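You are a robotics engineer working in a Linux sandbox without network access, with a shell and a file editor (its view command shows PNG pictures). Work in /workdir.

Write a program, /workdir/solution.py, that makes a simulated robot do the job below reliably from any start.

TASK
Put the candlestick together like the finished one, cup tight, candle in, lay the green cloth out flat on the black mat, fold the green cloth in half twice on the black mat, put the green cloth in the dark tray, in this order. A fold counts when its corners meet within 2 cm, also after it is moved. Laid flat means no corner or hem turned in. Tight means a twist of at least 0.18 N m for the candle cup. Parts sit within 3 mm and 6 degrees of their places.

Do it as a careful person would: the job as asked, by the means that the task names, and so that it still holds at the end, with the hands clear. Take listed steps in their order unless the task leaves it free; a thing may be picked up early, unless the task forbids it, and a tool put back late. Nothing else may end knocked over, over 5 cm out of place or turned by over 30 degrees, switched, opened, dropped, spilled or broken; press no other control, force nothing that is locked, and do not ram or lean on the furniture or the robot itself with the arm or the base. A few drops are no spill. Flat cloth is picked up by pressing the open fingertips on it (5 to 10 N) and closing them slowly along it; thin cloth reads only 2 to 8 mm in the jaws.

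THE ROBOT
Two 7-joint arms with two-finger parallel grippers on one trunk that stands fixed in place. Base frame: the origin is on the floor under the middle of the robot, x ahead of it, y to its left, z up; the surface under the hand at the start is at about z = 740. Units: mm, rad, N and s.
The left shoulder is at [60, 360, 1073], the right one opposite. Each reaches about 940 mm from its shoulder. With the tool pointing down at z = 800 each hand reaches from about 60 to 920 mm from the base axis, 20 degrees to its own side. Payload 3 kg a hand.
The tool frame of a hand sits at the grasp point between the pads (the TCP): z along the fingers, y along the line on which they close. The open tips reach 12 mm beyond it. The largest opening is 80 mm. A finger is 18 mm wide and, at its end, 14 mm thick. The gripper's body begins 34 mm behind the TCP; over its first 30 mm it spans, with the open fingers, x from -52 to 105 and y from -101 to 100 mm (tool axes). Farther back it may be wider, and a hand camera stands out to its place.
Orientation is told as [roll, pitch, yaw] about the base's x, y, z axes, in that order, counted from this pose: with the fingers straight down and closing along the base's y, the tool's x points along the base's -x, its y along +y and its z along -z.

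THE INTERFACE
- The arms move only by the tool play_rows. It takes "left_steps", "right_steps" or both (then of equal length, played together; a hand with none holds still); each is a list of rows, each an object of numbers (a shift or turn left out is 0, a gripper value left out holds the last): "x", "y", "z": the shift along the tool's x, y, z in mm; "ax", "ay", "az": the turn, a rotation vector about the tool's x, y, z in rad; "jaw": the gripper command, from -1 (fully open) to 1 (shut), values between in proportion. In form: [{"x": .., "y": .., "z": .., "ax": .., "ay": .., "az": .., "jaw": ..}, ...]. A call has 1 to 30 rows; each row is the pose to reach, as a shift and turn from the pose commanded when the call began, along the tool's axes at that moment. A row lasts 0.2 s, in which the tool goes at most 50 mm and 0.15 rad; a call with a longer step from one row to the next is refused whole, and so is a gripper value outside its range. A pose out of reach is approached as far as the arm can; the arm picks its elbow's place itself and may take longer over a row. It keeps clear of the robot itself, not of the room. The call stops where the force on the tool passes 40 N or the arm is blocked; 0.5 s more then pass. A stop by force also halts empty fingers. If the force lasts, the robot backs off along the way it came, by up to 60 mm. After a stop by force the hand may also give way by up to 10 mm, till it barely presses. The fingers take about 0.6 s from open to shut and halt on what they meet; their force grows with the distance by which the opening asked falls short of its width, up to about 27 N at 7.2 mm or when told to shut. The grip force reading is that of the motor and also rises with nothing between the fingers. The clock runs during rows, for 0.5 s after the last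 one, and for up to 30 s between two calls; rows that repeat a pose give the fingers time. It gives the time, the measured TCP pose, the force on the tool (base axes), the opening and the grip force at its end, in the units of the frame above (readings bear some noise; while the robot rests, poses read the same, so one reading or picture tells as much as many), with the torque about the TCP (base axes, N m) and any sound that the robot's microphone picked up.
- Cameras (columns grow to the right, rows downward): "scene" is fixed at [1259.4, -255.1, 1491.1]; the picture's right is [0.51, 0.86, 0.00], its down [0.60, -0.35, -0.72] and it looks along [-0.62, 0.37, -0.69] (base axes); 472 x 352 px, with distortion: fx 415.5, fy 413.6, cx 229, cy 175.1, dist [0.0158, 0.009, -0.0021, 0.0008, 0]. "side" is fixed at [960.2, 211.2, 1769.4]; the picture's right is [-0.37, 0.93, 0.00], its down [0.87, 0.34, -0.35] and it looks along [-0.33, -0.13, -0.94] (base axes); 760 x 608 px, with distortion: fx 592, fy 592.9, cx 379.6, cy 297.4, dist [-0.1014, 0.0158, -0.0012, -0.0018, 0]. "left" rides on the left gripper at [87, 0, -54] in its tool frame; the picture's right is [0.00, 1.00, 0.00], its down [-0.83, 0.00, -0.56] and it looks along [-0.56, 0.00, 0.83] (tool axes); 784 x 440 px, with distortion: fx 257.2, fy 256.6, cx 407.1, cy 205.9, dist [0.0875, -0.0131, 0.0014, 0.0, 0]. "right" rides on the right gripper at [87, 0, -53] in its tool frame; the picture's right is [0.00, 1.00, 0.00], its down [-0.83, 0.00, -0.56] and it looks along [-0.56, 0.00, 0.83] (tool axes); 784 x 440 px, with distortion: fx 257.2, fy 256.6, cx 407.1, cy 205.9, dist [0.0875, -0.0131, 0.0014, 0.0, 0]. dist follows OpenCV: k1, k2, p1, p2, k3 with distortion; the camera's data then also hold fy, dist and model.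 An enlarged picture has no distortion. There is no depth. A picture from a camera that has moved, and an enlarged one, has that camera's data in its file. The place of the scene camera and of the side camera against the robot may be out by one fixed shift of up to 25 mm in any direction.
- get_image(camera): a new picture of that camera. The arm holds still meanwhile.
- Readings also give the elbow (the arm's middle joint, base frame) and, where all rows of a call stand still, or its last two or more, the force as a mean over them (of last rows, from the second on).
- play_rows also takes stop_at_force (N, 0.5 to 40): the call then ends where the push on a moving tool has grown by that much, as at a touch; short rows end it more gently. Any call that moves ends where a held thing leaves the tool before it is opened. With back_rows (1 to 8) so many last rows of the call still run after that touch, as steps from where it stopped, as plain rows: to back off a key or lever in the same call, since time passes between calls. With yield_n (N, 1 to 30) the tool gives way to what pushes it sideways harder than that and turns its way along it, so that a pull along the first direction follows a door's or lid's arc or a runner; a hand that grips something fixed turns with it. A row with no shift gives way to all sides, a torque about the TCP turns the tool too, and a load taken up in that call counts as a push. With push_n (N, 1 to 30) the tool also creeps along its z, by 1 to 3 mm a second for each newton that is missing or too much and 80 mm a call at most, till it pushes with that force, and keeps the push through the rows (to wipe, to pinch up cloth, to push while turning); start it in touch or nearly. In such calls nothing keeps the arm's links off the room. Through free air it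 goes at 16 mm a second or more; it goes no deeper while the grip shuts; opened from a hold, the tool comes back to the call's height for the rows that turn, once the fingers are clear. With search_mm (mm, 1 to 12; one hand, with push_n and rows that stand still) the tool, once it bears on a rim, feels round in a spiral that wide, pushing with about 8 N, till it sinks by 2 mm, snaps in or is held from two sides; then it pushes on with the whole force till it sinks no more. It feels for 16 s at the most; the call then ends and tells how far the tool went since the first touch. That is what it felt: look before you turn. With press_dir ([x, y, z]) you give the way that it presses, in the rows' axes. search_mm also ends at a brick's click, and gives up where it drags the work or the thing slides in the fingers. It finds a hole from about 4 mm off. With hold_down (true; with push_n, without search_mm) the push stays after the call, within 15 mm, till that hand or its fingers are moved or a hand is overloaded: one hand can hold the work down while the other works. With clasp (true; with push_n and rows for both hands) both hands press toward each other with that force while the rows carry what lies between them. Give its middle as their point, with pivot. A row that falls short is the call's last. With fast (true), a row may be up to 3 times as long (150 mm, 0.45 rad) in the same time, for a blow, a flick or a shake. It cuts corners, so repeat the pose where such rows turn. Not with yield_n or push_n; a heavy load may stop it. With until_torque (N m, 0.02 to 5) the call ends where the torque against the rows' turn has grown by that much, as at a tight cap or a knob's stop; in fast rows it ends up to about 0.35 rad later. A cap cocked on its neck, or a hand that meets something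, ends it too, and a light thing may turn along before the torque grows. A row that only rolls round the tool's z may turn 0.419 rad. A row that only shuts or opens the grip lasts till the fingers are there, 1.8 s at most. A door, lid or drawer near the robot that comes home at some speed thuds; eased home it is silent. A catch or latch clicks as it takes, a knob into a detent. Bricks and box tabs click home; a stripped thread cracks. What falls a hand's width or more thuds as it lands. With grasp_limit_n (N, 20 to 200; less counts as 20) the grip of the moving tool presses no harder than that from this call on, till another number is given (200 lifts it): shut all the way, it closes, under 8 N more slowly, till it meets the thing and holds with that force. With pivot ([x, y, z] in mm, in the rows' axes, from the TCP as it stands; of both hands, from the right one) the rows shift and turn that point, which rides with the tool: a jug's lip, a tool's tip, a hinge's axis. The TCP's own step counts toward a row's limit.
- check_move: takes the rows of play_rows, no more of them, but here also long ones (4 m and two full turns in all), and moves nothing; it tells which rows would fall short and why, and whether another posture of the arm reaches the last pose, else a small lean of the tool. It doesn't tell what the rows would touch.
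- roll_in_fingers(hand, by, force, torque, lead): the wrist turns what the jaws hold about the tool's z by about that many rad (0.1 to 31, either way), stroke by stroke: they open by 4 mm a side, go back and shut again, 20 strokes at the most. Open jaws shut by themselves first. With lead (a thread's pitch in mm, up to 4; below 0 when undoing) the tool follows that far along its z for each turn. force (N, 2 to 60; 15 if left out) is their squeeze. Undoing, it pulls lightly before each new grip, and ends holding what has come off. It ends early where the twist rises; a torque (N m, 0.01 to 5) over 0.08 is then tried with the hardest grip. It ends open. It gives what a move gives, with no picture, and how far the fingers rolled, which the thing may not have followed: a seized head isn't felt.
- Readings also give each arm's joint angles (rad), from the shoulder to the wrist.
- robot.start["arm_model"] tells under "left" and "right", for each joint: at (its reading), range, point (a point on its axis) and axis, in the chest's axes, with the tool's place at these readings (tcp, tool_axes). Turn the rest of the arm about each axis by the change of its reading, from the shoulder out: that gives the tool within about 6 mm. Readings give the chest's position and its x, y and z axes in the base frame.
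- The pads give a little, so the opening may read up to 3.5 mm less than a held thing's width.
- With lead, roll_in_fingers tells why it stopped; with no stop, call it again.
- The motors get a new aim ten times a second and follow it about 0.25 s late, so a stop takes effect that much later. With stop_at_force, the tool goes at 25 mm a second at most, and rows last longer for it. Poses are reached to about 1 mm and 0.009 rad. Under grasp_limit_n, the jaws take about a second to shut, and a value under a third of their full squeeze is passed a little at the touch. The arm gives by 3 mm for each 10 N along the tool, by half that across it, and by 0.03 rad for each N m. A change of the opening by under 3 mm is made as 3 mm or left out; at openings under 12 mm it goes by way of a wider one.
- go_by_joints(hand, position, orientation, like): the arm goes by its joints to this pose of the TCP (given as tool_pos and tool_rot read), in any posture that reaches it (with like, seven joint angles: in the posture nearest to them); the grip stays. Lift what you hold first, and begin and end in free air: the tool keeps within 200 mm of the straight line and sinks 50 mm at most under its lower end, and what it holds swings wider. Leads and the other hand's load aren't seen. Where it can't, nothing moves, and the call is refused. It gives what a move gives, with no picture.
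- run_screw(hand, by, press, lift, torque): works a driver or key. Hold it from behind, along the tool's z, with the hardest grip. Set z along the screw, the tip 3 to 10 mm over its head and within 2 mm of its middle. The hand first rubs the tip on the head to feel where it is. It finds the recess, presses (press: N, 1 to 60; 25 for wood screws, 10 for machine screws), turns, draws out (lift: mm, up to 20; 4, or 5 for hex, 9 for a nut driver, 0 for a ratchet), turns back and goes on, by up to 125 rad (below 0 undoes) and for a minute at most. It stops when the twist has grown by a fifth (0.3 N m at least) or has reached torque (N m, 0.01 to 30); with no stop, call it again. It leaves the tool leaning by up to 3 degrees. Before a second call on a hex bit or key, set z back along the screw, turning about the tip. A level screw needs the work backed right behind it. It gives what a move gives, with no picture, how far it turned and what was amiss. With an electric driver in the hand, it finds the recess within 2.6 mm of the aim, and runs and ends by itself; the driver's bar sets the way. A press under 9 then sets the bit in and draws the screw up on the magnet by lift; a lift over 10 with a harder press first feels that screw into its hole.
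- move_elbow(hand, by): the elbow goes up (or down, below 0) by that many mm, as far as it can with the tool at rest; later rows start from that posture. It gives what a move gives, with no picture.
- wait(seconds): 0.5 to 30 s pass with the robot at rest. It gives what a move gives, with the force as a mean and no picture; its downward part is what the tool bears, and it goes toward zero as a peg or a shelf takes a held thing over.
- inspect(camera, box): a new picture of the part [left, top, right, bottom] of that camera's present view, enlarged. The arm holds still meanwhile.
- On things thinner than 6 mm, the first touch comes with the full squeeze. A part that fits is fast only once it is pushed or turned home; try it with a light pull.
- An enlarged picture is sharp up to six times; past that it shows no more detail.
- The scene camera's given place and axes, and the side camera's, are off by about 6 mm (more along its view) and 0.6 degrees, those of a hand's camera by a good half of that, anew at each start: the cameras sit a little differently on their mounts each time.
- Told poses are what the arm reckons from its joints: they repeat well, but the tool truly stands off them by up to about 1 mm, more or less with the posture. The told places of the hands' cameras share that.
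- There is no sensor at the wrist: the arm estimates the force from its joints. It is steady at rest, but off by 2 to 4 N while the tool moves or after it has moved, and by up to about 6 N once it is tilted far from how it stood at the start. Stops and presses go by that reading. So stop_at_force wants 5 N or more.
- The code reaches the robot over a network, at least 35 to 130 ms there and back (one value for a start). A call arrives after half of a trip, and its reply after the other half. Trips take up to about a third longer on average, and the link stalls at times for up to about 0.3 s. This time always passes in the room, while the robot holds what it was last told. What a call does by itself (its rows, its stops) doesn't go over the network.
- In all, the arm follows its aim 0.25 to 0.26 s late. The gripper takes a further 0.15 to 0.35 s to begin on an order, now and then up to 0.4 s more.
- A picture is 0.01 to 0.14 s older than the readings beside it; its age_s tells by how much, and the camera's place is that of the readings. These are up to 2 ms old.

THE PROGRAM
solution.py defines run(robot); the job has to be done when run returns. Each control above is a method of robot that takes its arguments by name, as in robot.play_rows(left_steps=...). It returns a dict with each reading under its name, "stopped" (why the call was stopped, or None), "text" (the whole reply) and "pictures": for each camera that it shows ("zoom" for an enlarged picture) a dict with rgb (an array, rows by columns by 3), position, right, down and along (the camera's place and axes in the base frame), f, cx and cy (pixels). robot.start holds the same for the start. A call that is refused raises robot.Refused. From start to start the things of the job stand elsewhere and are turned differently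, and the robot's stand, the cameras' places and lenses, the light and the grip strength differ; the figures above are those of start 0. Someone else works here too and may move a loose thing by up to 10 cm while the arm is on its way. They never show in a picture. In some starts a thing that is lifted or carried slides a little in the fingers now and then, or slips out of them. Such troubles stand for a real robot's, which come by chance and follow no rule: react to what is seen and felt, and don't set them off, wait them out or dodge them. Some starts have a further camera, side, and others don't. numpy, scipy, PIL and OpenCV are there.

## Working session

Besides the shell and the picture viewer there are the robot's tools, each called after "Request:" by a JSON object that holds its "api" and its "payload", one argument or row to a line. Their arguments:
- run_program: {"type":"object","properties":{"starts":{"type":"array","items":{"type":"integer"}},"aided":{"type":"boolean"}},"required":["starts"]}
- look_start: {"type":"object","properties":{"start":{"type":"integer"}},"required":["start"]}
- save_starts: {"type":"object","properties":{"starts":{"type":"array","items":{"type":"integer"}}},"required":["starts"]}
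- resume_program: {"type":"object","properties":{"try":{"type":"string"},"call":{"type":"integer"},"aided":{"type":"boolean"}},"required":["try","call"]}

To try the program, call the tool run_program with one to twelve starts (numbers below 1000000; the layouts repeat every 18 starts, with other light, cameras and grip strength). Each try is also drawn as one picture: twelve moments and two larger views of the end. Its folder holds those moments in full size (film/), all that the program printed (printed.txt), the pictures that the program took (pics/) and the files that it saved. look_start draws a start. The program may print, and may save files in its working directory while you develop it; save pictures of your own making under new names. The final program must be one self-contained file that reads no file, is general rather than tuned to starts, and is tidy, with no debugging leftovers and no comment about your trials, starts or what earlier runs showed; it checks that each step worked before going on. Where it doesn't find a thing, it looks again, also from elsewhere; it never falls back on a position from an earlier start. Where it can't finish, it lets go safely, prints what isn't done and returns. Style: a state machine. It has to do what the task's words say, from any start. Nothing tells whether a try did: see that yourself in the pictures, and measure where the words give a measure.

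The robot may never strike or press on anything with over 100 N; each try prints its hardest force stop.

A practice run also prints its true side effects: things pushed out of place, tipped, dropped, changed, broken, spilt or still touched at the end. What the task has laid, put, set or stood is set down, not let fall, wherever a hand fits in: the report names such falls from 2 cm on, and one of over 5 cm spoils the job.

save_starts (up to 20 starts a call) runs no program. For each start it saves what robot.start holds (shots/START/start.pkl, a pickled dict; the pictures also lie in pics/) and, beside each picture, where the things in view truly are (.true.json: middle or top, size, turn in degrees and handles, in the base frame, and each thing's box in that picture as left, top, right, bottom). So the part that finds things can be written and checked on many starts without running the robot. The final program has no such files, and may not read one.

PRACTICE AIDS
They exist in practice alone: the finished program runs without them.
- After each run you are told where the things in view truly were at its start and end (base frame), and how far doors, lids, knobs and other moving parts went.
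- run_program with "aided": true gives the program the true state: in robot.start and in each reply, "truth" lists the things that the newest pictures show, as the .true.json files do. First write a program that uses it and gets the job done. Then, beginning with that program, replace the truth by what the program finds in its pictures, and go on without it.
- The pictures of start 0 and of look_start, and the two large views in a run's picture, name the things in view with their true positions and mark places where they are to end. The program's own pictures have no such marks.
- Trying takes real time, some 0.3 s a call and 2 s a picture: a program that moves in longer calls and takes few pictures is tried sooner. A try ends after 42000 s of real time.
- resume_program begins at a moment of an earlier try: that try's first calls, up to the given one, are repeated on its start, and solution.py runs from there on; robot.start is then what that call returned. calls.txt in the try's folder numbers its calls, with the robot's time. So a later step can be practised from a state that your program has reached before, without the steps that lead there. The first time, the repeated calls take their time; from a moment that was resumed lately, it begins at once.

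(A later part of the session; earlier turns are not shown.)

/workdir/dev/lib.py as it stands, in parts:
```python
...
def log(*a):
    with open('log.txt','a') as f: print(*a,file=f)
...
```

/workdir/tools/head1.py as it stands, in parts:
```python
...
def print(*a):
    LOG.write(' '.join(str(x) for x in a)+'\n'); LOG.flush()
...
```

View /tmp/m2.png

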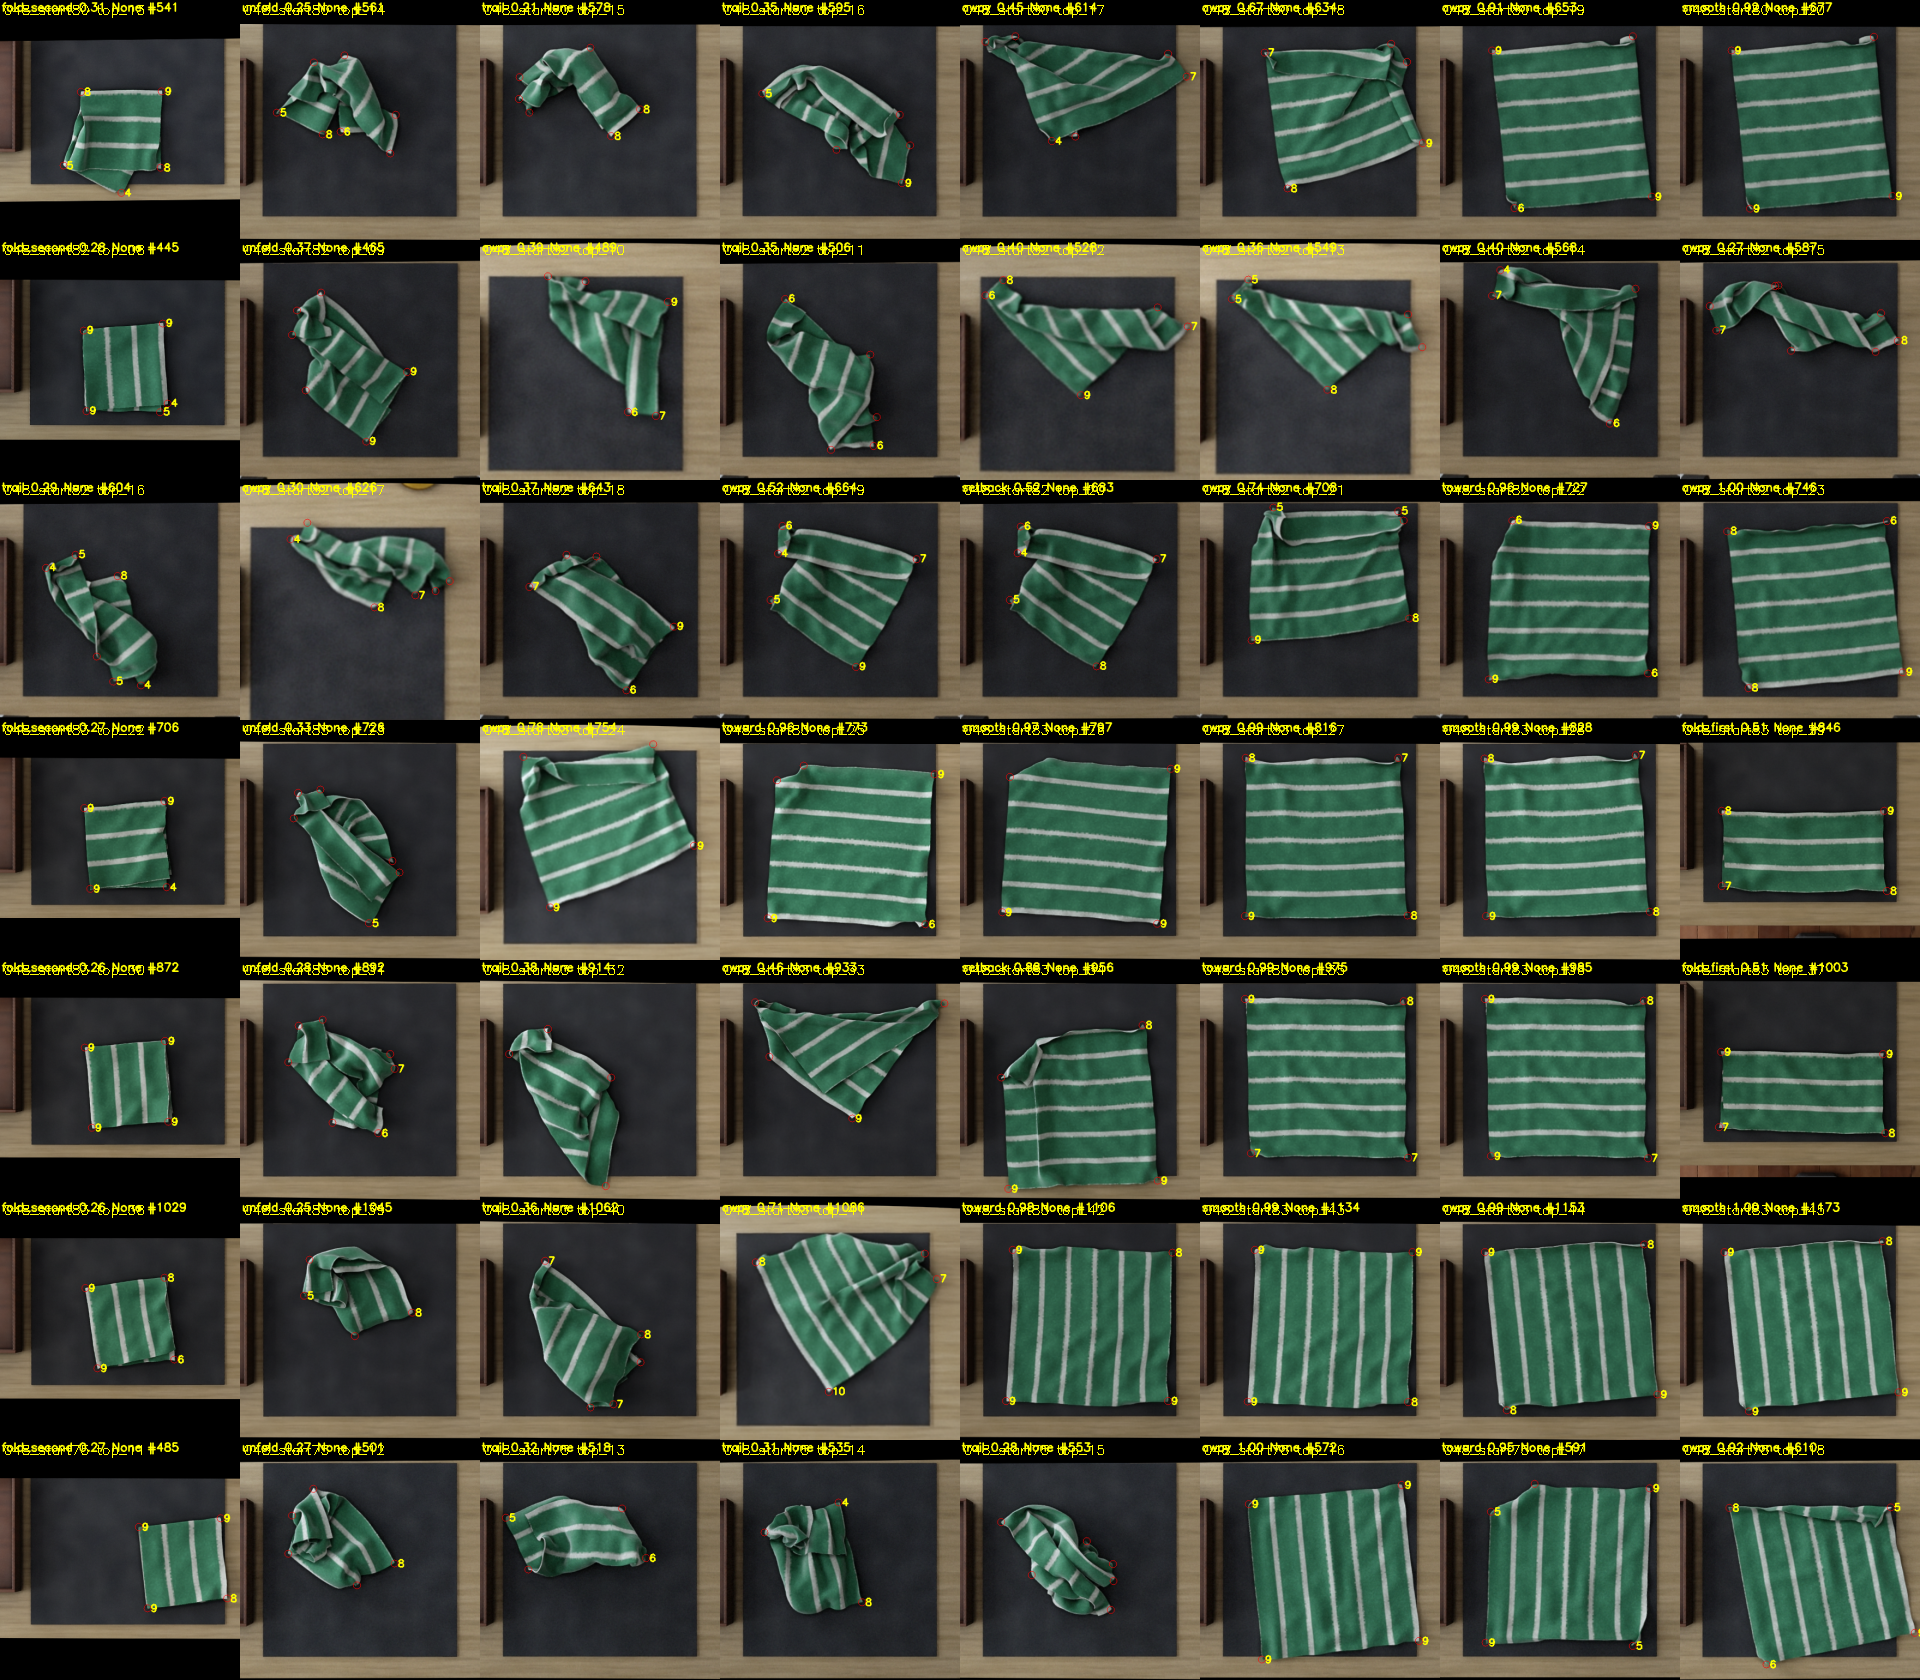

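```bash
cd /workdir; cat > tools/overhang.py <<'E'
import sys,glob,json,re,numpy as np
np.set_printoptions(suppress=True,precision=0,linewidth=220)
for run in sys.argv[1:]:
  for d in sorted(glob.glob(f'/workdir/runs/{run}_start*'),key=lambda d:int(d.split('start')[-1])):
    out=[]
    for l in open(d+'/log.txt'):
        if l.startswith('mat '):
            v=[float(x) for x in re.findall(r'-?\d+\.\d*(?:e-?\d+)?',l)]; c=np.array(v[:2]); s=np.array(v[2:4]); y=v[4]; R=np.array([[np.cos(y),np.sin(y)],[-np.sin(y),np.cos(y)]]); out.append(f'{c}')
        if l.startswith('MEAS'):
            m=json.loads(l[5:])
            if m['folds']==0 and m['area']>.95*292**2 or m['label'] in('fold_first','fold_second'):
                P=(np.array(m['pts'])-c)@R.T; o=np.abs(P)-s/2; k=np.unravel_index(o.argmax(),o.shape); e=P[3]-P[0]+P[2]-P[1]
                out.append(f"{m['shot']}{m['label'][0] if m['folds']==0 else 'F'+str(m['folds'])}:{o.max():.0f}{'xy'[k[1]]}{'+' if P[k]>0 else '-'}@{np.degrees(np.arctan2(-e[0],e[1])):.0f}")
    print(d[-2:],*out)
E
python tools/overhang.py 048 046; sed -n '/#93[3-7] /p' runs/048_start83/log.txt | cut -c1-250
```

```text
72 [759.  90.] 4t:-18y-@1 5s:-12x-@3 6F1:-24x-@0 7F2:-29x-@5
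73 [761.  89.] 6t:-16y-@1 7s:-18y-@1 10t:-19y-@3 11s:-15y-@3 12a:-13y-@2 13F1:-20x-@1 14F2:-31x-@5
74 [759.  90.] 4t:-16y-@2 5s:-7x-@4 6F1:-20x-@-0 7F2:-26x-@6
75 [760. 189.] 4t:-19y-@-3 5a:7x-@3 6t:-15y-@-0 7s:-10x-@1 8a:25y-@7 9t:-14y-@2 10F1:-19y-@0 11F2:6y-@7 16a:7y-@6 17t:-12y-@4 20s:-18y-@-1 21a:10x-@5 22t:-5y-@-2 23s:-1y-@-3 24a:10y-@7 26s:-12x-@4 28t:-11y-@0 29s:4y-@-0 30a:-7y-@2 31s:-7y-@1 32t:-23y-@-1 33s:-23y-@-1 34a:15x-@10 35t:-20y-@-2 36s:-3y-@-2 38t:-9y-@-1 39s:-10y-@-1 40a:19y-@11 41t:-18y-@-0 42s:-7y-@-1 43a:13x-@3 44t:-16y-@-0 45s:-20x-@-0 46F1:-9x-@-1 47F2:7y-@1 59a:14x-@5 60a:-10x-@0 61s:-10x-@-1 62F1:-19x-@0
76 [760.  90.] 4t:-20y-@0 5s:-10x-@-0 6F1:-20y-@-0 7F2:-30x-@6
77 [759.  90.] 10t:-20y-@-1 11s:-18y-@-0 12a:13y-@9 13t:2y-@-2 14s:9y-@-3 15a:-17y-@-1 16F1:-18x-@1 17F2:-26x-@11
78 [759.  90.] 5a:-17x-@-3 6s:-18x-@-3 7F1:-20x-@-0 8F2:-31x-@5
79 [760.  90.] 4t:-18y-@-3 5s:2x-@-4 6F1:-21x-@0 7F2:-29x-@5
80 [758.  89.] 6t:-17y-@-0 7s:-14y-@0 8a:4y-@4 9s:5y-@4 10t:-20y-@1 11s:-19y-@1 12F1:-16x-@-1 13F2:-13x-@-2 25t:-22y-@0 26s:-21y-@0 27a:-19y-@0 28s:-20y-@1 29F1:-15x-@-1 30F2:-31x-@6
81 [759.  90.] 4t:11y-@-7 5a:-12y-@2 6F1:-14x-@-2 7F2:-28x-@5
82 [760.  89.] 4a:23x+@-7 5t:-16y-@1 6s:-12x-@-0 7F1:-18x-@1 8F2:-25x-@2 22t:-17y-@1 23a:9y-@4 24t:-13y+@3 25s:-14y+@3 26a:-8x-@-2 27F1:-20x-@0 28F2:-40x-@1
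83 [760.  90.] 16a:-17y+@3 17t:-22y-@1 18s:-18y-@2 19a:-8y-@2 20s:-8y-@2 21F1:-19x-@-1 22F2:-30x-@4 25t:-9y-@-1 26s:-13y-@-3 27a:-21y-@0 28s:-18y-@2 29F1:-23x-@0 30F2:-29x-@5 35t:-23y-@-2 36s:-23y-@-1 37F1:-15x-@-1 38F2:-29x-@7 42t:-10y-@0 43s:-7y-@-0 44a:-2y-@3 45s:1y-@4 46t:-28y-@-1 47s:-23y-@-1 48a:-17y+@-3 49s:-15y+@-4 50F1:-16x-@1 51F2:-22x-@2
60 [759.  88.] 4a:-11y+@-0 5t:-14y-@0 6s:-5y-@-0 7a:-15y-@-4 8s:-14x+@-4 9F1:-19x-@-0 16t:-19y-@-0 17a:5y-@3 18a:-8y-@-1 19s:-7y-@-1 20t:-19y-@0 21s:-18y-@-0 24a:3y-@3 25t:-11y-@-2 26s:-12y-@-2 27a:-10y-@3 28s:-10y-@3 29F1:-17x-@1 30F2:-29x-@5
61 [760.  90.] 4t:-20y-@1 5s:-6x-@2 6a:-11y-@1 7s:-10y-@1 8F1:-14x-@1 9F2:-27x-@7 18t:-17y-@2 19s:-18y-@2 22a:-21y-@-1 23F1:-19x-@-1 24F2:-30x-@8
62 [760.  89.] 8t:-21x-@2 9s:-5x-@3 10a:-4y-@2 11s:-5y-@2 12F1:-19x-@1 13F2:-31x-@6 22t:-15y-@3 23F1:-18x-@-0 24F2:-30x-@6
63 [760.  90.] 4t:-24y-@0 5s:-17x-@-0 6F1:-17x-@-1 12s:-3y-@0 13t:-21y-@1 14s:-20y-@2 15a:38y-@10 16t:-16y-@-1 17s:-14x-@-2 18a:-22y-@-2 19s:-21y-@-3 20F1:-19x-@1 21F2:-34x-@3 28t:-17y-@-3 29s:-18y-@-1 30F1:-12x-@2 31F2:-26x-@2
64 [761.  90.] 4t:-18x-@0 5s:-3y-@-1 6F1:-20x-@0 7F2:-30x-@10
65 [760.  90.] 13t:-10y-@-0 14s:-12y-@0 15F1:-17x-@0 16F2:-31x-@7 23t:2y-@-2 24s:-2y-@-2 25F1:-17x-@0 26F2:12x-@25
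66 [759.  90.] 3a:-14x-@-3 4s:-13x-@-4 5F1:-13x-@-1 14t:-12y-@-0 15s:3x-@-3 16a:-15y-@-1 17s:-15y-@-1 18F1:-16x-@-0 19F2:-29x-@4 25t:-23y-@-0 26s:-22x-@-0
67 [760.  90.] 11t:-22y-@1 12a:-13x+@-4 13s:-1x+@-5 14t:-26y-@-1 15s:-21x-@0 16a:-24y-@-1 17s:-24y-@-2 18F1:-15y-@-1 25a:-9y-@-1 26s:-9y-@-2
68 [760.  90.] 4t:-18y-@0 5s:-12x-@1 6a:13y-@9 7t:-15y-@-0 8s:-2y-@1 9a:1y-@4 10s:2y-@4 11t:-18y-@-0 12s:-11y-@-1 13F1:-22x-@1 14F2:-29x-@6 20a:-13y-@3 21s:-13y-@4 22F1:-18x-@-0 23F2:-28x-@9
69 [759.  90.] 4t:-18y-@0 5s:-9x-@-1 6F1:-19y-@0 7F2:-27x-@4 16t:-26y-@0 17s:-26y-@0 18a:1y-@4 19F1:-20x-@-0 20F2:-25x-@5
70 [758.  90.]
71 [759.  90.] 4t:-3y-@-0 5s:2y-@-1 6a:-8y-@2 7F1:-16x-@1 8F2:-31x-@5
  #933 inspect {'camera': 'right', 'box': [156, 0, 655, 279]} t=1747.4 rt=7497
  #934 check_move {} t=1747.4 rt=7500 >> every row is in reach
  #935 play_rows {} t=1751.1 rt=7503 |r n10 [724.4, 89.5, 1060.7] [-0.058, -0.138, 0.977] F[0.4, 0.0, -2.2] T[-0.01, 0.02, -0.16] w43.9 g0.1 J[0.75, 0.88, -0.32]
  #936 play_rows {} t=1756.5 rt=7510 |l n10 [809.7, 203.5, 1059.7] [-0.002, 0.004, -2.422] F[1.1, 2.2, -0.6] T[-0.12, 0.04, 0.18] w43.9 g0.1 J[2.85, -1.2, -1.71]
  #937 play_rows {} t=1758.8 rt=7514 |l n8 [809.5, 205.0, 768.8] [-0.003, -0.004, -2.421] F[0.1, 3.2, -0.6] T[-0.39, -0.02, 0.14] w43.9 g0.1 J[2.77, -1.54, -1.9] |r n8 [724.8, 89.4, 769.0] [-0.003, -0.098, 0.972] F[0.3, 1.9, -2.3] T[-0.31, -0.01, 0.0
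```

```bash
cd /workdir; cat src/00_head.py; cat tools/sub.py; cat tools/dry_job.py; cat tools/build.py
```

```text
"""Put a candlestick together, then spread, fold and put away a cloth.

Lengths are in mm, angles in rad, all in the robot's base frame.  The file holds, in this order: poses and
cameras, the arms, seeing the table, keeping clear of things, the candlestick, the cloth, and the state machine.
"""
import collections
import contextlib
import dataclasses
import enum
import functools
import itertools
import math
from dataclasses import dataclass

import cv2
import numpy as np
from scipy import ndimage
from scipy.optimize import least_squares, linear_sum_assignment
from scipy.spatial import ConvexHull, KDTree
from scipy.spatial.transform import Rotation
from scipy.stats import siegelslopes

HANDS = ("left", "right")
SHOULDER = {"left": np.array([60.0, 360.0, 1073.0]), "right": np.array([60.0, -360.0, 1073.0])}
YAW_RANGE = {"left": (-3.35, 1.80), "right": (-1.80, 3.35)}  # about the way from the shoulder to the hand
ARM_SPAN = 719.0  # shoulder to wrist, stretched out
UPPER_ARM, FOREARM = 327.0, 393.0
WRIST_BACK, WRIST_ASIDE = 207.0, 88.0  # the wrist joint, from the TCP
TIP = 12.0  # the fingertips reach this far beyond the TCP
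TABLE_GUESS = 740.0
MAT_THICKNESS = 2.0
TRAY_RIM, TRAY_FLOOR = 25.0, 5.0
CLOTH_SIDE, STRIPE_PITCH, STRIPE_WIDTH = 292.0, 48.7, 9.5
UP = np.array([0.0, 0.0, 1.0])
SQUARE = np.array([[-1.0, -1.0, 0.0], [1.0, -1.0, 0.0], [1.0, 1.0, 0.0], [-1.0, 1.0, 0.0]])
FINGERS_DOWN = np.diag([-1.0, 1.0, -1.0])


class Setback(Exception):
    """A step did not work; the state machine looks again and tries anew."""


def sub(path, old, new):
    s=open(path).read(); assert s.count(old)==1, (path, s.count(old), old[:70])
    open(path,'w').write(s.replace(old,new))
def between(path, a, b, new):
    s=open(path).read(); i=s.index(a); j=s.index(b,i) if b else len(s)
    open(path,'w').write(s[:i]+new+s[j:])
# whole job on the stand-in; the cloth is a drawn rectangle that jumps from step to step
exec(open('/workdir/tools/fake3.py').read())
for d in 'lib dbg stick1 full cloth4 cloth5'.split(): exec(open(f'/workdir/dev/{d}.py').read())
import time
class Fake4(Fake3):
    clothy=False; V=0
    def put(s,x,y,a,b,t=0.03): s.rect=Rectangle(np.array([x,y+s.dy],float),np.array([a,b],float),t)
    def play_rows(s,**k):
        if not s.clothy: r=super().play_rows(**k)
        else:
            s.held=2.5; r=Fake.play_rows(s,**k); b=s.job.bench
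            for h in HANDS:
                if h+'_steps' in k:
                    P=s.P[h]; w=r[h+'_width']; z=hand_points(P,w)[:,2].min()-742; room=b.room_for(h,P,w)
                    if s.V or z<-1 or room<4: print('  ',h[0],P.point.round(),round(P.yaw,2),P.lean,'w',round(w),'low',round(z),'room',round(room))
        r['clock']=round(s.t,1); return r
    def render(s,h,box=None):
        c=super().render(h,box); v=View(c,h); im=c['rgb']; yy,xx=np.mgrid[:440,:784]; G=v.on_plane(np.c_[xx.ravel(),yy.ravel()],746.).reshape(440,784,3)
        m=s.rect.outside(G)<0; im[m]=(60,150,100); im[m&((s.rect.local(G)[...,0]+s.rect.size[0]/2)%48.7<9.5)]=(215,215,210); return c
for k in map(int,sys.argv[2:]):
    if os.path.exists('log.txt'): os.remove('log.txt')
    rng=np.random.default_rng(k); drops={} if k<18 else {p:rng.choice(p.falls) for p in rng.choice(np.array(PARTS[1:],object),2,replace=False)}
    r=Fake4(k%18,drops=drops,seed=k); r.V=int(sys.argv[1])>1; r.put(760,120,120,140,0.5); t=time.process_time()
    spy,job=watched(r); r.job=job; w=job.cloth; w.stretch=lambda *a:262.; seq=iter([(750,90,190,200,.3),(745,80,292,292)]*9); bad=[1]
    if os.environ.get('INS'): instrument(spy,job)
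    def after(name,then):
        f=getattr(w,name)
        def g(*a): r.clothy=True; print('CLOTH',name,round(r.t)); f(*a); then()
        setattr(w,name,g)
    after('open_further',lambda: r.put(*next(seq))); after('fold_first',lambda: r.put(686,85,150,296)); after('smooth',lambda:0)
    after("fold_second",lambda: r.put(700,130-(r.dy>50)*80,152,152)); after('stow',lambda: r.put(755,392,*((170,175) if bad and bad.pop() else (152,152))))
    sh=w.shake_out; w.shake_out=lambda s,tips:(sh(s,tips),tips or r.put(760,120,150,170,0.5))
    if int(sys.argv[1]):
        job.survey(); job.done[job.BUILT]=True; r.clothy=True; r.at={p:b+[0,-900,0] for p,b in r.at.items()}; job.bench.standing={'foot':[(np.array([610,-390+r.dy]),46,26),(np.array([610,-390+r.dy]),27,246)]}
        job.survey=lambda:State.JUDGE_OPEN_CLOTH
    job.run(); os.rename('log.txt',f'log{k}.txt')
    print(k,sum(job.done.values()),'sim',round(r.t),'calls',r.n,'cpu',round(time.process_time()-t),'site',r.at[FOOT][:2],[round(b[2]-740) for b in r.at.values()],{a:round(b) for a,b in r.worst.items() if b<12},flush=True)
import sys,glob
parts=sorted(glob.glob('/workdir/src/*.py'))+[f'/workdir/dev/{a}.py' for a in sys.argv[1:]]
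s=''.join(open(p).read().rstrip('\n')+'\n\n\n' for p in parts).rstrip('\n')+'\n'
compile(s,'solution.py','exec')
open('/workdir/solution.py','w').write(s); print(len(s.split('\n')),'lines')

import symtable,builtins
_src=open('/workdir/solution.py').read(); _t=symtable.symtable(_src,'s','exec')
_top={s.get_name() for s in _t.get_symbols() if s.is_assigned() or s.is_imported() or s.is_namespace()}|set(dir(builtins))
def _walk(t):
    for s in t.get_symbols():
        if s.is_referenced() and s.is_global() and s.get_name() not in _top: print('UNDEFINED',s.get_name(),'in',t.get_name())
    for c in t.get_children(): _walk(c)
_walk(_t)
if 'run' not in _top: print('NO run')
```

```bash
cd /workdir; cat src/10_geometry.py
```

```text
# ---------------------------------------------------------------------------------------------------------------
# Poses and cameras
# ---------------------------------------------------------------------------------------------------------------

def norm(v):
    return float(np.linalg.norm(v))


def unit(v):
    return np.asarray(v, float) / max(norm(v), 1e-9)


def way(angle):
    return np.array([math.cos(angle), math.sin(angle)])


def angle_of(v):
    return math.atan2(v[1], v[0])


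def wrap(angle, period=2 * math.pi):
    return (angle + period / 2) % period - period / 2


def left_of(v):
    return np.array([-v[1], v[0]])


def at(xy, z):
    """Points of the plane, put at a height."""
    xy = np.asarray(xy, float)[..., :2]
    return np.concatenate([xy, np.broadcast_to(np.asarray(z, float)[..., None], xy.shape[:-1] + (1,))], -1)


def lean_turn(lean):
    return Rotation.from_rotvec([lean[1], -lean[0], 0.0]).as_matrix()


class Pose:
    """A tool pose: the TCP, the yaw (not wrapped) and the lean, a level vector toward which the fingers point."""

    def __init__(self, point, yaw=0.0, lean=(0.0, 0.0)):
        self.point = np.array(point, float)
        self.yaw = float(yaw)
        self.lean = np.array(lean, float)
        self.axes = lean_turn(self.lean) @ Rotation.from_euler("z", self.yaw).as_matrix() @ FINGERS_DOWN

    @classmethod
    def from_axes(cls, point, axes, yaw_near):
        lean = unit(axes[:2, 2]) * math.atan2(norm(axes[:2, 2]), -axes[2, 2])
        upright = lean_turn(lean).T @ axes @ FINGERS_DOWN
        return cls(point, yaw_near + wrap(angle_of(upright[:2, 0]) - yaw_near), lean)

    def to(self, point):
        return Pose(point, self.yaw, self.lean)

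    def moved(self, shift):
        return self.to(self.point + shift)

    def at_height(self, z):
        return self.to(at(self.point, z))

    def turned(self, angle):
        return Pose(self.point, self.yaw + angle, self.lean)

    def swung(self, angle):
        """Turned about the vertical, lean and all."""
        return Pose(self.point, self.yaw + angle, norm(self.lean) * way(angle_of(self.lean) + angle))

    def blend(self, other, share):
        pairs = ((self.point, other.point), (self.yaw, other.yaw), (self.lean, other.lean))
        return Pose(*(a + share * (b - a) for a, b in pairs))

    def angle_to(self, other):
        return abs(other.yaw - self.yaw) + norm(other.lean - self.lean)

    def place(self, points):
        """Tool coordinates to base coordinates."""
        return self.point + np.asarray(points) @ self.axes.T


def heading(hand, point):
    return angle_of(np.asarray(point)[:2] - SHOULDER[hand][:2])


def wrist_of(hand, pose):
    along = pose.axes[:, 2]
    back = pose.point - WRIST_BACK * along
    home = SHOULDER[hand] - back
    return back + WRIST_ASIDE * unit(home - (home @ along) * along)


def reach_left(hand, pose):
    """How much farther the arm could stretch in this pose."""
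    return ARM_SPAN - norm(wrist_of(hand, pose) - SHOULDER[hand])


def yaw_allowed(hand, pose):
    low, high = YAW_RANGE[hand]
    return low <= pose.yaw - heading(hand, pose.point) <= high


def drawn_in(hand, pose, spare=4.0):
    """The pose, moved level toward the shoulder as far as the reach demands."""
    inward = at(-3.0 * way(heading(hand, pose.point)), 0.0)
    nearer = (pose.moved(count * inward) for count in range(100))
    return next((pose for pose in nearer if reach_left(hand, pose) >= spare), pose)


def within_reach(hand, point, yaw, spare=8.0, most=0.7):
    """The pose at this point that leans outward no more than the reach demands, or None."""
    for tilt in np.arange(0.0, most + 1e-6, 0.025):
        pose = Pose(point, yaw, tilt * way(heading(hand, point)))
        if reach_left(hand, pose) >= spare:
            return pose
    return None


class View:
    """A picture with the camera that took it."""

    def __init__(self, picture, camera, gains=1.0):
        self.camera = camera
        self.rgb = np.ascontiguousarray(np.minimum(np.round(picture["rgb"] * np.float32(gains)), 255), np.uint8)
        self.told_position = np.array(picture["position"], float)
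        told = np.array([picture["right"], picture["down"], picture["along"]], float).T
        self.told_axes = Rotation.from_matrix(told).as_matrix()
        self.focal = np.array([picture["f"], picture.get("fy", picture["f"])], float)
        self.middle = np.array([picture["cx"], picture["cy"]], float)
        self.dist = np.array(picture.get("dist", np.zeros(5)), float)
        self.size = np.array(self.rgb.shape[1::-1])
        self.hidden = np.zeros(self.rgb.shape[:2], np.uint8)
        self.correct(np.zeros(6))

    def hsv(self):
        """Hue (degrees, red in the middle of -60 to 300), saturation and value of each pixel."""
        smooth = cv2.GaussianBlur(self.rgb.astype(np.float32) / 255, (0, 0), 0.8)
        hue, saturation, value = cv2.split(cv2.cvtColor(smooth, cv2.COLOR_RGB2HSV))
        return (hue + 60) % 360 - 60, saturation, value

    def tint(self):
        """Green over red, blue over green and the green itself, each as a share of the table top's."""
        red, green, blue = cv2.split(cv2.GaussianBlur(self.rgb.astype(np.float32), (0, 0), 0.7) + 2.0)
        maps = green / red, blue / green, green
        wood = (np.abs(maps[0] - 0.87) < 0.1) & (np.abs(maps[1] - 0.76) < 0.14) & (red > 60)
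        usual = [np.median(values[wood]) for values in maps] if wood.mean() > 0.05 else (0.87, 0.76, 120.0)
        return tuple(values / level for values, level in zip(maps, usual))

    def paint(self, mask, points, value=1):
        """Draw a convex solid into a mask of this picture."""
        pixels = self.project(points)
        pixels = pixels[pixels[:, 0] > -1e4]
        if len(pixels) > 2:
            cv2.fillConvexPoly(mask, cv2.convexHull(np.round(pixels * 16).astype(np.int32)), value, shift=4)
        return mask

    def white_balance(self, solids):
        """The gains that take the camera's colour cast off these white solids."""
        mask = np.zeros_like(self.hidden)
        for points in solids:
            self.paint(mask, points)
        colours = self.rgb[cv2.erode(mask, np.ones((9, 9), np.uint8)) > 0] + 2.0
        lit = colours[(colours[:, 1] > np.percentile(colours[:, 1], 30)) & (colours.max(1) < 250)]
        return np.clip(np.median(lit[:, 1:2] / lit, 0), 0.8, 1.25) if len(lit) > 500 else np.ones(3)

    def correct(self, error):
        """Allow for the camera's seat on its mount: a shift and a turn, in the camera's axes."""
        self.position = self.told_position + self.told_axes @ error[:3]
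        self.axes = self.told_axes @ Rotation.from_rotvec(error[3:]).as_matrix()
        return self

    def project(self, points):
        """Pixels of points; those behind or far beside the camera land outside the picture."""
        local = (np.asarray(points, float) - self.position) @ self.axes
        depth = np.maximum(local[..., 2], 1e-3)
        x, y = local[..., 0] / depth, local[..., 1] / depth
        r2 = x * x + y * y
        k1, k2, p1, p2, k3 = self.dist
        gain = 1 + r2 * (k1 + r2 * (k2 + r2 * k3))
        bent = np.stack([x * gain + 2 * p1 * x * y + p2 * (r2 + 2 * x * x),
                         y * gain + p1 * (r2 + 2 * y * y) + 2 * p2 * x * y], -1)
        return np.where((r2 < 4.0)[..., None], bent * self.focal + self.middle, -1e4)

    def sees(self, points, border=2.0):
        """Which points lie in the picture and not behind a hand."""
        pixels = self.project(points)
        inside = np.all((pixels >= border) & (pixels <= self.size - 1 - border), -1)
        index = np.clip(pixels, 0, self.size - 1).astype(int)
        return inside & (self.hidden[index[..., 1], index[..., 0]] == 0)

    def on_plane(self, pixels, z):
        """Where the rays through these pixels meet the level plane at z."""
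        flat = (np.asarray(pixels, float).reshape(-1, 1, 2) - self.middle) / self.focal
        flat = cv2.undistortPoints(flat, np.eye(3), self.dist).reshape(-1, 2)
        rays = at(flat, 1.0) @ self.axes.T
        return self.position + rays * ((z - self.position[2]) / np.minimum(rays[:, 2], -1e-3))[:, None]

    def sample(self, points, image=None):
        """The picture's values (or those of a map made from it) at a 2-D array of points."""
        pixels = self.project(points).astype(np.float32)
        image = self.rgb if image is None else np.asarray(image, np.float32)
        return cv2.remap(image, pixels[..., 0], pixels[..., 1], cv2.INTER_LINEAR)


class Grid:
    """A patch of the table as an array: rows along x, columns along y."""

    def __init__(self, low, high, cell):
        self.low, self.cell = np.array(low, float), cell
        steps = [np.arange(a, b, cell) for a, b in zip(low, high)]
        self.xy = np.stack(np.meshgrid(*steps, indexing="ij"), -1)
        self.shape = self.xy.shape[:2]

    def lookup(self, array, points, outside=0):
        index = np.round((np.asarray(points)[..., :2] - self.low) / self.cell).astype(int)
        inside = np.all((index >= 0) & (index < self.shape), -1)
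        index = np.clip(index, 0, np.array(self.shape) - 1)
        return np.where(inside, array[index[..., 0], index[..., 1]], outside)

    def outline(self, mask):
        """The points round the largest patch of a mask, anticlockwise from above."""
        contours, _ = cv2.findContours(mask.astype(np.uint8), cv2.RETR_EXTERNAL, cv2.CHAIN_APPROX_NONE)
        contour = max(contours, key=cv2.contourArea)[:, 0, ::-1].astype(np.float32)
        turning = 1 if cv2.contourArea(contour, oriented=True) > 0 else -1
        return self.low + contour[::turning].astype(float) * self.cell


@dataclass
class Rectangle:
    """A level rectangle whose first axis is the one nearest to the base's x."""
    centre: np.ndarray
    size: np.ndarray
    yaw: float

    @classmethod
    def around(cls, points):
        centre, size, degrees = cv2.minAreaRect(np.asarray(points, np.float32))
        yaw = wrap(math.radians(degrees), math.pi / 2)
        swapped = abs(wrap(math.radians(degrees) - yaw, math.pi)) > 1.0
        return cls(np.array(centre), np.array(size[::-1] if swapped else size), yaw)

    @property
    def axes(self):
        return np.array([way(self.yaw), left_of(way(self.yaw))])

    def place(self, local):
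        return self.centre + np.asarray(local, float) @ self.axes

    def local(self, points):
        return (np.asarray(points, float)[..., :2] - self.centre) @ self.axes.T

    def corners(self):
        """Near right, far right, far left, near left."""
        return self.place(np.array([[-1, -1], [1, -1], [1, 1], [-1, 1]]) * self.size / 2)

    def outside(self, points):
        """How far points lie outside (below 0: inside)."""
        return np.max(np.abs(self.local(points)) - self.size / 2, -1)


def box_corners(x, y, z):
    return np.array(list(itertools.product(x, y, z)), float)


def hand_solids(opening):
    """A hand as convex solids, each given by its corners in the tool frame; the fingers come first."""
    half = opening / 2
    finger = np.r_[box_corners((-10, 10), (half, half + 14), (-8, TIP)),
                   box_corners((-11, 11), (half + 4, half + 29), (-34, -24))]
    ring = np.array([way(angle) for angle in np.linspace(0, 2 * math.pi, 10, endpoint=False)])
    return [finger, finger * [1, -1, 1],
            box_corners((-22, 22), (-101, 101), (-100, -34)),
            box_corners((-52, -22), (-16, 16), (-78, -43)),
            box_corners((72, 105), (-15, 15), (-78, -44)),
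            box_corners((22, 80), (-8, 8), (-100, -72)),
            box_corners((-25, 25), (0, 92), (-145, -110)),
            np.r_[at(46 * ring, -100), at(55 * ring, -210)]]


@functools.cache
def hand_skin(opening):
    """Points all over each solid of a hand."""
    return [filled(corners, 9.0) for corners in hand_solids(opening)]


def filled(corners, spacing):
    """Points all over a convex solid."""
    hull = ConvexHull(corners)
    points = [corners]
    for a, b, c in corners[hull.simplices]:
        count = math.ceil(max(norm(b - a), norm(c - a), norm(c - b)) / spacing)
        shares = np.array([(i, j) for i in range(count + 1) for j in range(count + 1 - i)]) / count
        points.append(a + shares @ np.array([b - a, c - a]))
    points = np.concatenate(points)
    return points[np.unique(np.round(points / (0.7 * spacing)), axis=0, return_index=True)[1]]
```

```bash
cd /workdir; cat > /tmp/w/j2.py <<'E'
import glob,re,sys,json
for d in sorted(glob.glob(f'/workdir/runs/048_start*'),key=lambda d:int(d.split('start')[1])):
    J={'l':[0,0,0],'r':[0,0,0]}; out=[]; seen=set(); u=None
    for l in open(d+'/log.txt'):
        if l.startswith('STATE'):
            for h,j in J.items():
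                if 0.85<max(abs(j[0]),abs(j[2]))<1.6 and j[1]<=0 and tuple(j) not in seen: out.append(f'{l.split()[1][:7]}:{h}{j}'); seen.add(tuple(j))
        if 'go_by_joints' in l: u=l.split("'hand': '")[1][0]
        for h,j in re.findall(r'\|([lr]) n\d+ .*?J(\[.*?\])',l):
            J[h]=json.loads(j)
            if u==h:
                if max(abs(J[h][0]),abs(J[h][2]))>0.5: out.append(f'AFTER{h}{j}')
                u=None
    print(d[-2:],*out)
E
python /tmp/w/j2.py | cut -c1-900; sed -n 1,140p src/60_candlestick.py
```

```text
72
73 spread:l[-0.99, -0.33, 0.86] spread:l[-0.9, -0.3, 0.77] smooth:l[-0.97, -0.33, 0.84] spread:l[-1.05, -0.35, 0.91]
74 judge_o:r[1.02, -0.31, -0.84] judge_o:r[0.92, -0.29, -0.76] fold_se:r[1.0, -0.3, -0.82]
75 spread:l[-0.94, -0.19, 0.63] spread:l[-1.14, -0.24, 0.82] unfold:r[-0.69, -0.26, 0.97] judge_o:r[-0.76, -0.28, 1.03] judge_o:r[-0.75, -0.28, 1.02] judge_o:r[-0.75, -0.28, 1.03] judge_o:l[-0.88, -0.19, 0.57] spread:l[-1.06, -0.21, 0.74] judge_o:l[-1.24, -0.03, 1.37] smooth:l[-1.25, -0.27, 0.92] judge_o:r[-0.66, -0.25, 0.94] spread:l[-0.91, -0.2, 0.6] judge_o:l[-1.02, -0.01, 1.16] smooth:l[-1.15, -0.24, 0.82] judge_o:l[-1.33, -0.3, 0.99] spread:l[-0.87, -0.19, 0.56] spread:l[-1.0, -0.21, 0.68] judge_o:l[-1.02, -0.02, 1.15] smooth:l[-1.16, -0.24, 0.84] judge_o:r[-0.57, -0.22, 0.86] spread:l[-1.37, -0.32, 1.02] judge_o:r[-0.84, -0.32, 1.1] unfold:r[-0.74, -0.28, 1.01] judge_o:r[-0.58, -0.23, 0.87] judge_o:r[-0.66, -0.25, 0.95] judge_o:r[-0.73, -0.27, 1.0]
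76 stow:r[-0.94, -0.4, 1.0]
77
78 AFTERl[0.59, -0.27, -0.64]
79
80 smooth:l[-0.95, -0.32, 0.82] smooth:l[-1.03, -0.35, 0.89] judge_o:r[-0.93, -0.38, 0.98] fold_fi:l[-1.05, -0.35, 0.92]
81
82 spread:l[-0.89, -0.3, 0.77] spread:l[-0.99, -0.34, 0.86] AFTERl[0.62, -0.28, -0.68]
83 judge_o:l[1.54, -1.25, -1.2] judge_o:l[1.55, -1.26, -1.2] spread:l[-1.1, -0.38, 0.96] AFTERl[0.59, -0.26, -0.65] unfold:r[-0.8, -0.33, 0.87] judge_o:r[-0.81, -0.33, 0.88] judge_o:r[-0.92, -0.39, 0.98]
# ---------------------------------------------------------------------------------------------------------------
# The candlestick
# ---------------------------------------------------------------------------------------------------------------

@dataclass
class Grasp:
    pose: Pose
    opening: float
    width: float  # that the fingers should find
    righting: np.ndarray = dataclasses.field(default_factory=lambda: np.zeros(2))  # the lean it can take off a part
    merit: float = 0.0
    room: float = 0.0


class CandlestickWork:
    """Stands the foot clear of the mat and builds on it, all with the right hand."""

    SEAT = {BALL: 28.0, STEM: 54.0, COLLAR: 104.0, PAN: 120.0, CUP: 131.0, CANDLE: 146.0}  # over the table
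    LOOK = 215.0  # the TCP's height over the table when it locates a part
    PALM = 31.0  # the rod may reach this far into the hand
    THREAD = 24.0  # the cup turns this far before it begins to get tight
    CUP_TRAVEL = 4.0  # and sinks so much meanwhile
    SLID = 24.0  # a held part may have slid so far down in the fingers
    PRESS = 20.0  # on the cup: it lets the foot stand a twist of 0.3 N m before it turns along
    TWIST = 0.21

    def __init__(self, bench):
        self.bench, self.arms = bench, bench.arms
        self.stances = {}  # of the foot and the loose parts
        self.stack = []  # what is on the foot
        self.held = None
        self.load = np.zeros((0, 3))  # the held part's rings, in the tool frame
        self.width = 0.0
        self.over_foot = None  # the part that would land on the foot if it slipped now
        self.foot_placed = False
        self.close_error = np.zeros(3)  # what the camera errs by at close range, in its own axes
        self.screwed = 0.0
        self.tight = False

    @property
    def hand(self):
        return self.arms.aim["right"]

    def holds(self):
        return abs(self.arms.width("right") - self.width) < 3.0

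    def check_hold(self):
        if self.held and not self.holds():
            raise Setback("the " + self.held.name + " slipped out of the fingers")

    def move(self, *poses, **options):
        stopped = self.arms.move("right", *poses, **options)
        self.check_hold()
        if stopped:
            raise Setback("the right hand was stopped")

    # Where the parts are -----------------------------------------------------------------------------------------

    def shape(self, part):
        """The foot's outline takes in the brass that is on it."""
        steps = list(part.profile)
        for upper in [upper for upper in self.stack if part is FOOT and upper.colour is brass]:
            seat = self.SEAT[upper] + self.CUP_TRAVEL * max(0.0, 1.0 - self.screwed / self.THREAD) * (upper is CUP)
            raised = [(seat + height, radius) for height, radius in upper.profile]
            steps += [step for step in raised if step[0] >= steps[-1][0] and step != steps[-1]]
        return dataclasses.replace(part, profile=tuple(steps))

    def note(self, part, place, lean=(0.0, 0.0)):
        """Keep a part's stance, and the room that it takes up."""
        stance = self.stances[part] = Stance(self.shape(part), self.bench.spot(place), lean)
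        if stance.tilt:
            top = stance.points[..., 2].max() - self.bench.table_z
            heights = np.linspace(0.2, 0.8, math.ceil(part.height / 15.0)) * part.height
            self.bench.standing[part.name] = [(stance.on_axis(height)[:2], part.radius + 2.0, top) for height in heights]
            return
        profile = stance.part.profile
        cylinders = [(max(low[1], high[1]), high[0]) for low, high in zip(profile, profile[1:])]
        if part is FOOT:
            cylinders += [(ROD_RADIUS, ROD_TOP)] + [(CANDLE.radius, self.SEAT[CANDLE] + WICK_TOP)] * (CANDLE in self.stack)
        if part is CANDLE:
            cylinders.append((2.0, WICK_TOP))
        self.bench.standing[part.name] = [(stance.place, radius, top) for radius, top in cylinders
                                          if not any(wider >= radius and taller > top for wider, taller in cylinders)]

    def forget(self, part):
        self.stances.pop(part, None)
        self.bench.standing.pop(part.name, None)

    def find(self):
        """Look for the foot and the loose parts, also from other places if need be."""
        wanted = {self.shape(part): part for part in PARTS if part not in self.stack}
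        for shift in ((0.0, 0.0), (0.0, 130.0), (-30.0, -60.0)):
            found = find_parts(self.bench.look_beside_mat(shift), list(wanted), self.bench.table_z, self.bench.taken)
            for shape, stance in found.items():
                self.note(wanted[shape], stance.place, stance.lean)
            missing = [part for shape, part in wanted.items() if shape not in found]
            if not missing:
                self.over_foot = None
                return
        if missing != [self.over_foot]:
            raise Setback("not to be seen: " + ", ".join(part.name for part in missing))
        self.seat(self.over_foot)

    def sight(self, part, reach, any_way_up=False):
        """Locate a part in an enlarged picture from where the hand is.  Tells how far off it was."""
        stance = self.stances[part]
        view = self.arms.zoom("right", stance.points.reshape(-1, 1, 3) + (reach + 5.0) * SQUARE)
        view.position = view.position - self.arms.lens("right").axes @ self.close_error
        fit, seen = (locate_any_way_up([view], stance.part, stance.spot, reach) if any_way_up
                     else locate([view], stance, reach))
        if fit < (0.33 if part is FOOT else 0.45):
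            raise Setback("the " + part.name + " is not where it was")
        self.note(part, seen.place, seen.lean)
        return norm(seen.place - stance.place)

    def sight_from_above(self, part, pose):
        for _ in range(3):
            before = self.stances[part].place
            self.travel(pose)
            if self.sight(part, 14.0, True) < 5.0:
                return
            pose = pose.moved(at(self.stances[part].place - before, 0.0))
        raise Setback("the " + part.name + " does not stay in its place")

    def true_up_camera(self):
        """Seen from opposite sides the foot must be in one place: that tells the camera's error at this range."""
        views = []
        here = Pose(self.stances[FOOT].spot + self.LOOK * UP, self.hand.yaw)
        turned = [here.turned(turn) for turn in (-math.pi, math.pi, -2.5, 2.5)]
        for pose in (here, max(turned, key=lambda pose: yaw_allowed("right", pose))):
            self.sight_from_above(FOOT, pose)
            views.append((self.stances[FOOT].place, self.arms.pose("right").axes))
        (first, first_axes), (second, second_axes) = views
        error = np.linalg.solve((first_axes - second_axes)[:2, :2], first - second)
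        if norm(error) < 4.0:
            shift = at(second_axes[:2, :2] @ error, 0.0)
            self.close_error += self.arms.lens("right").axes.T @ shift
            self.note(FOOT, second - shift[:2])

    # Choosing a grasp --------------------------------------------------------------------------------------------
```

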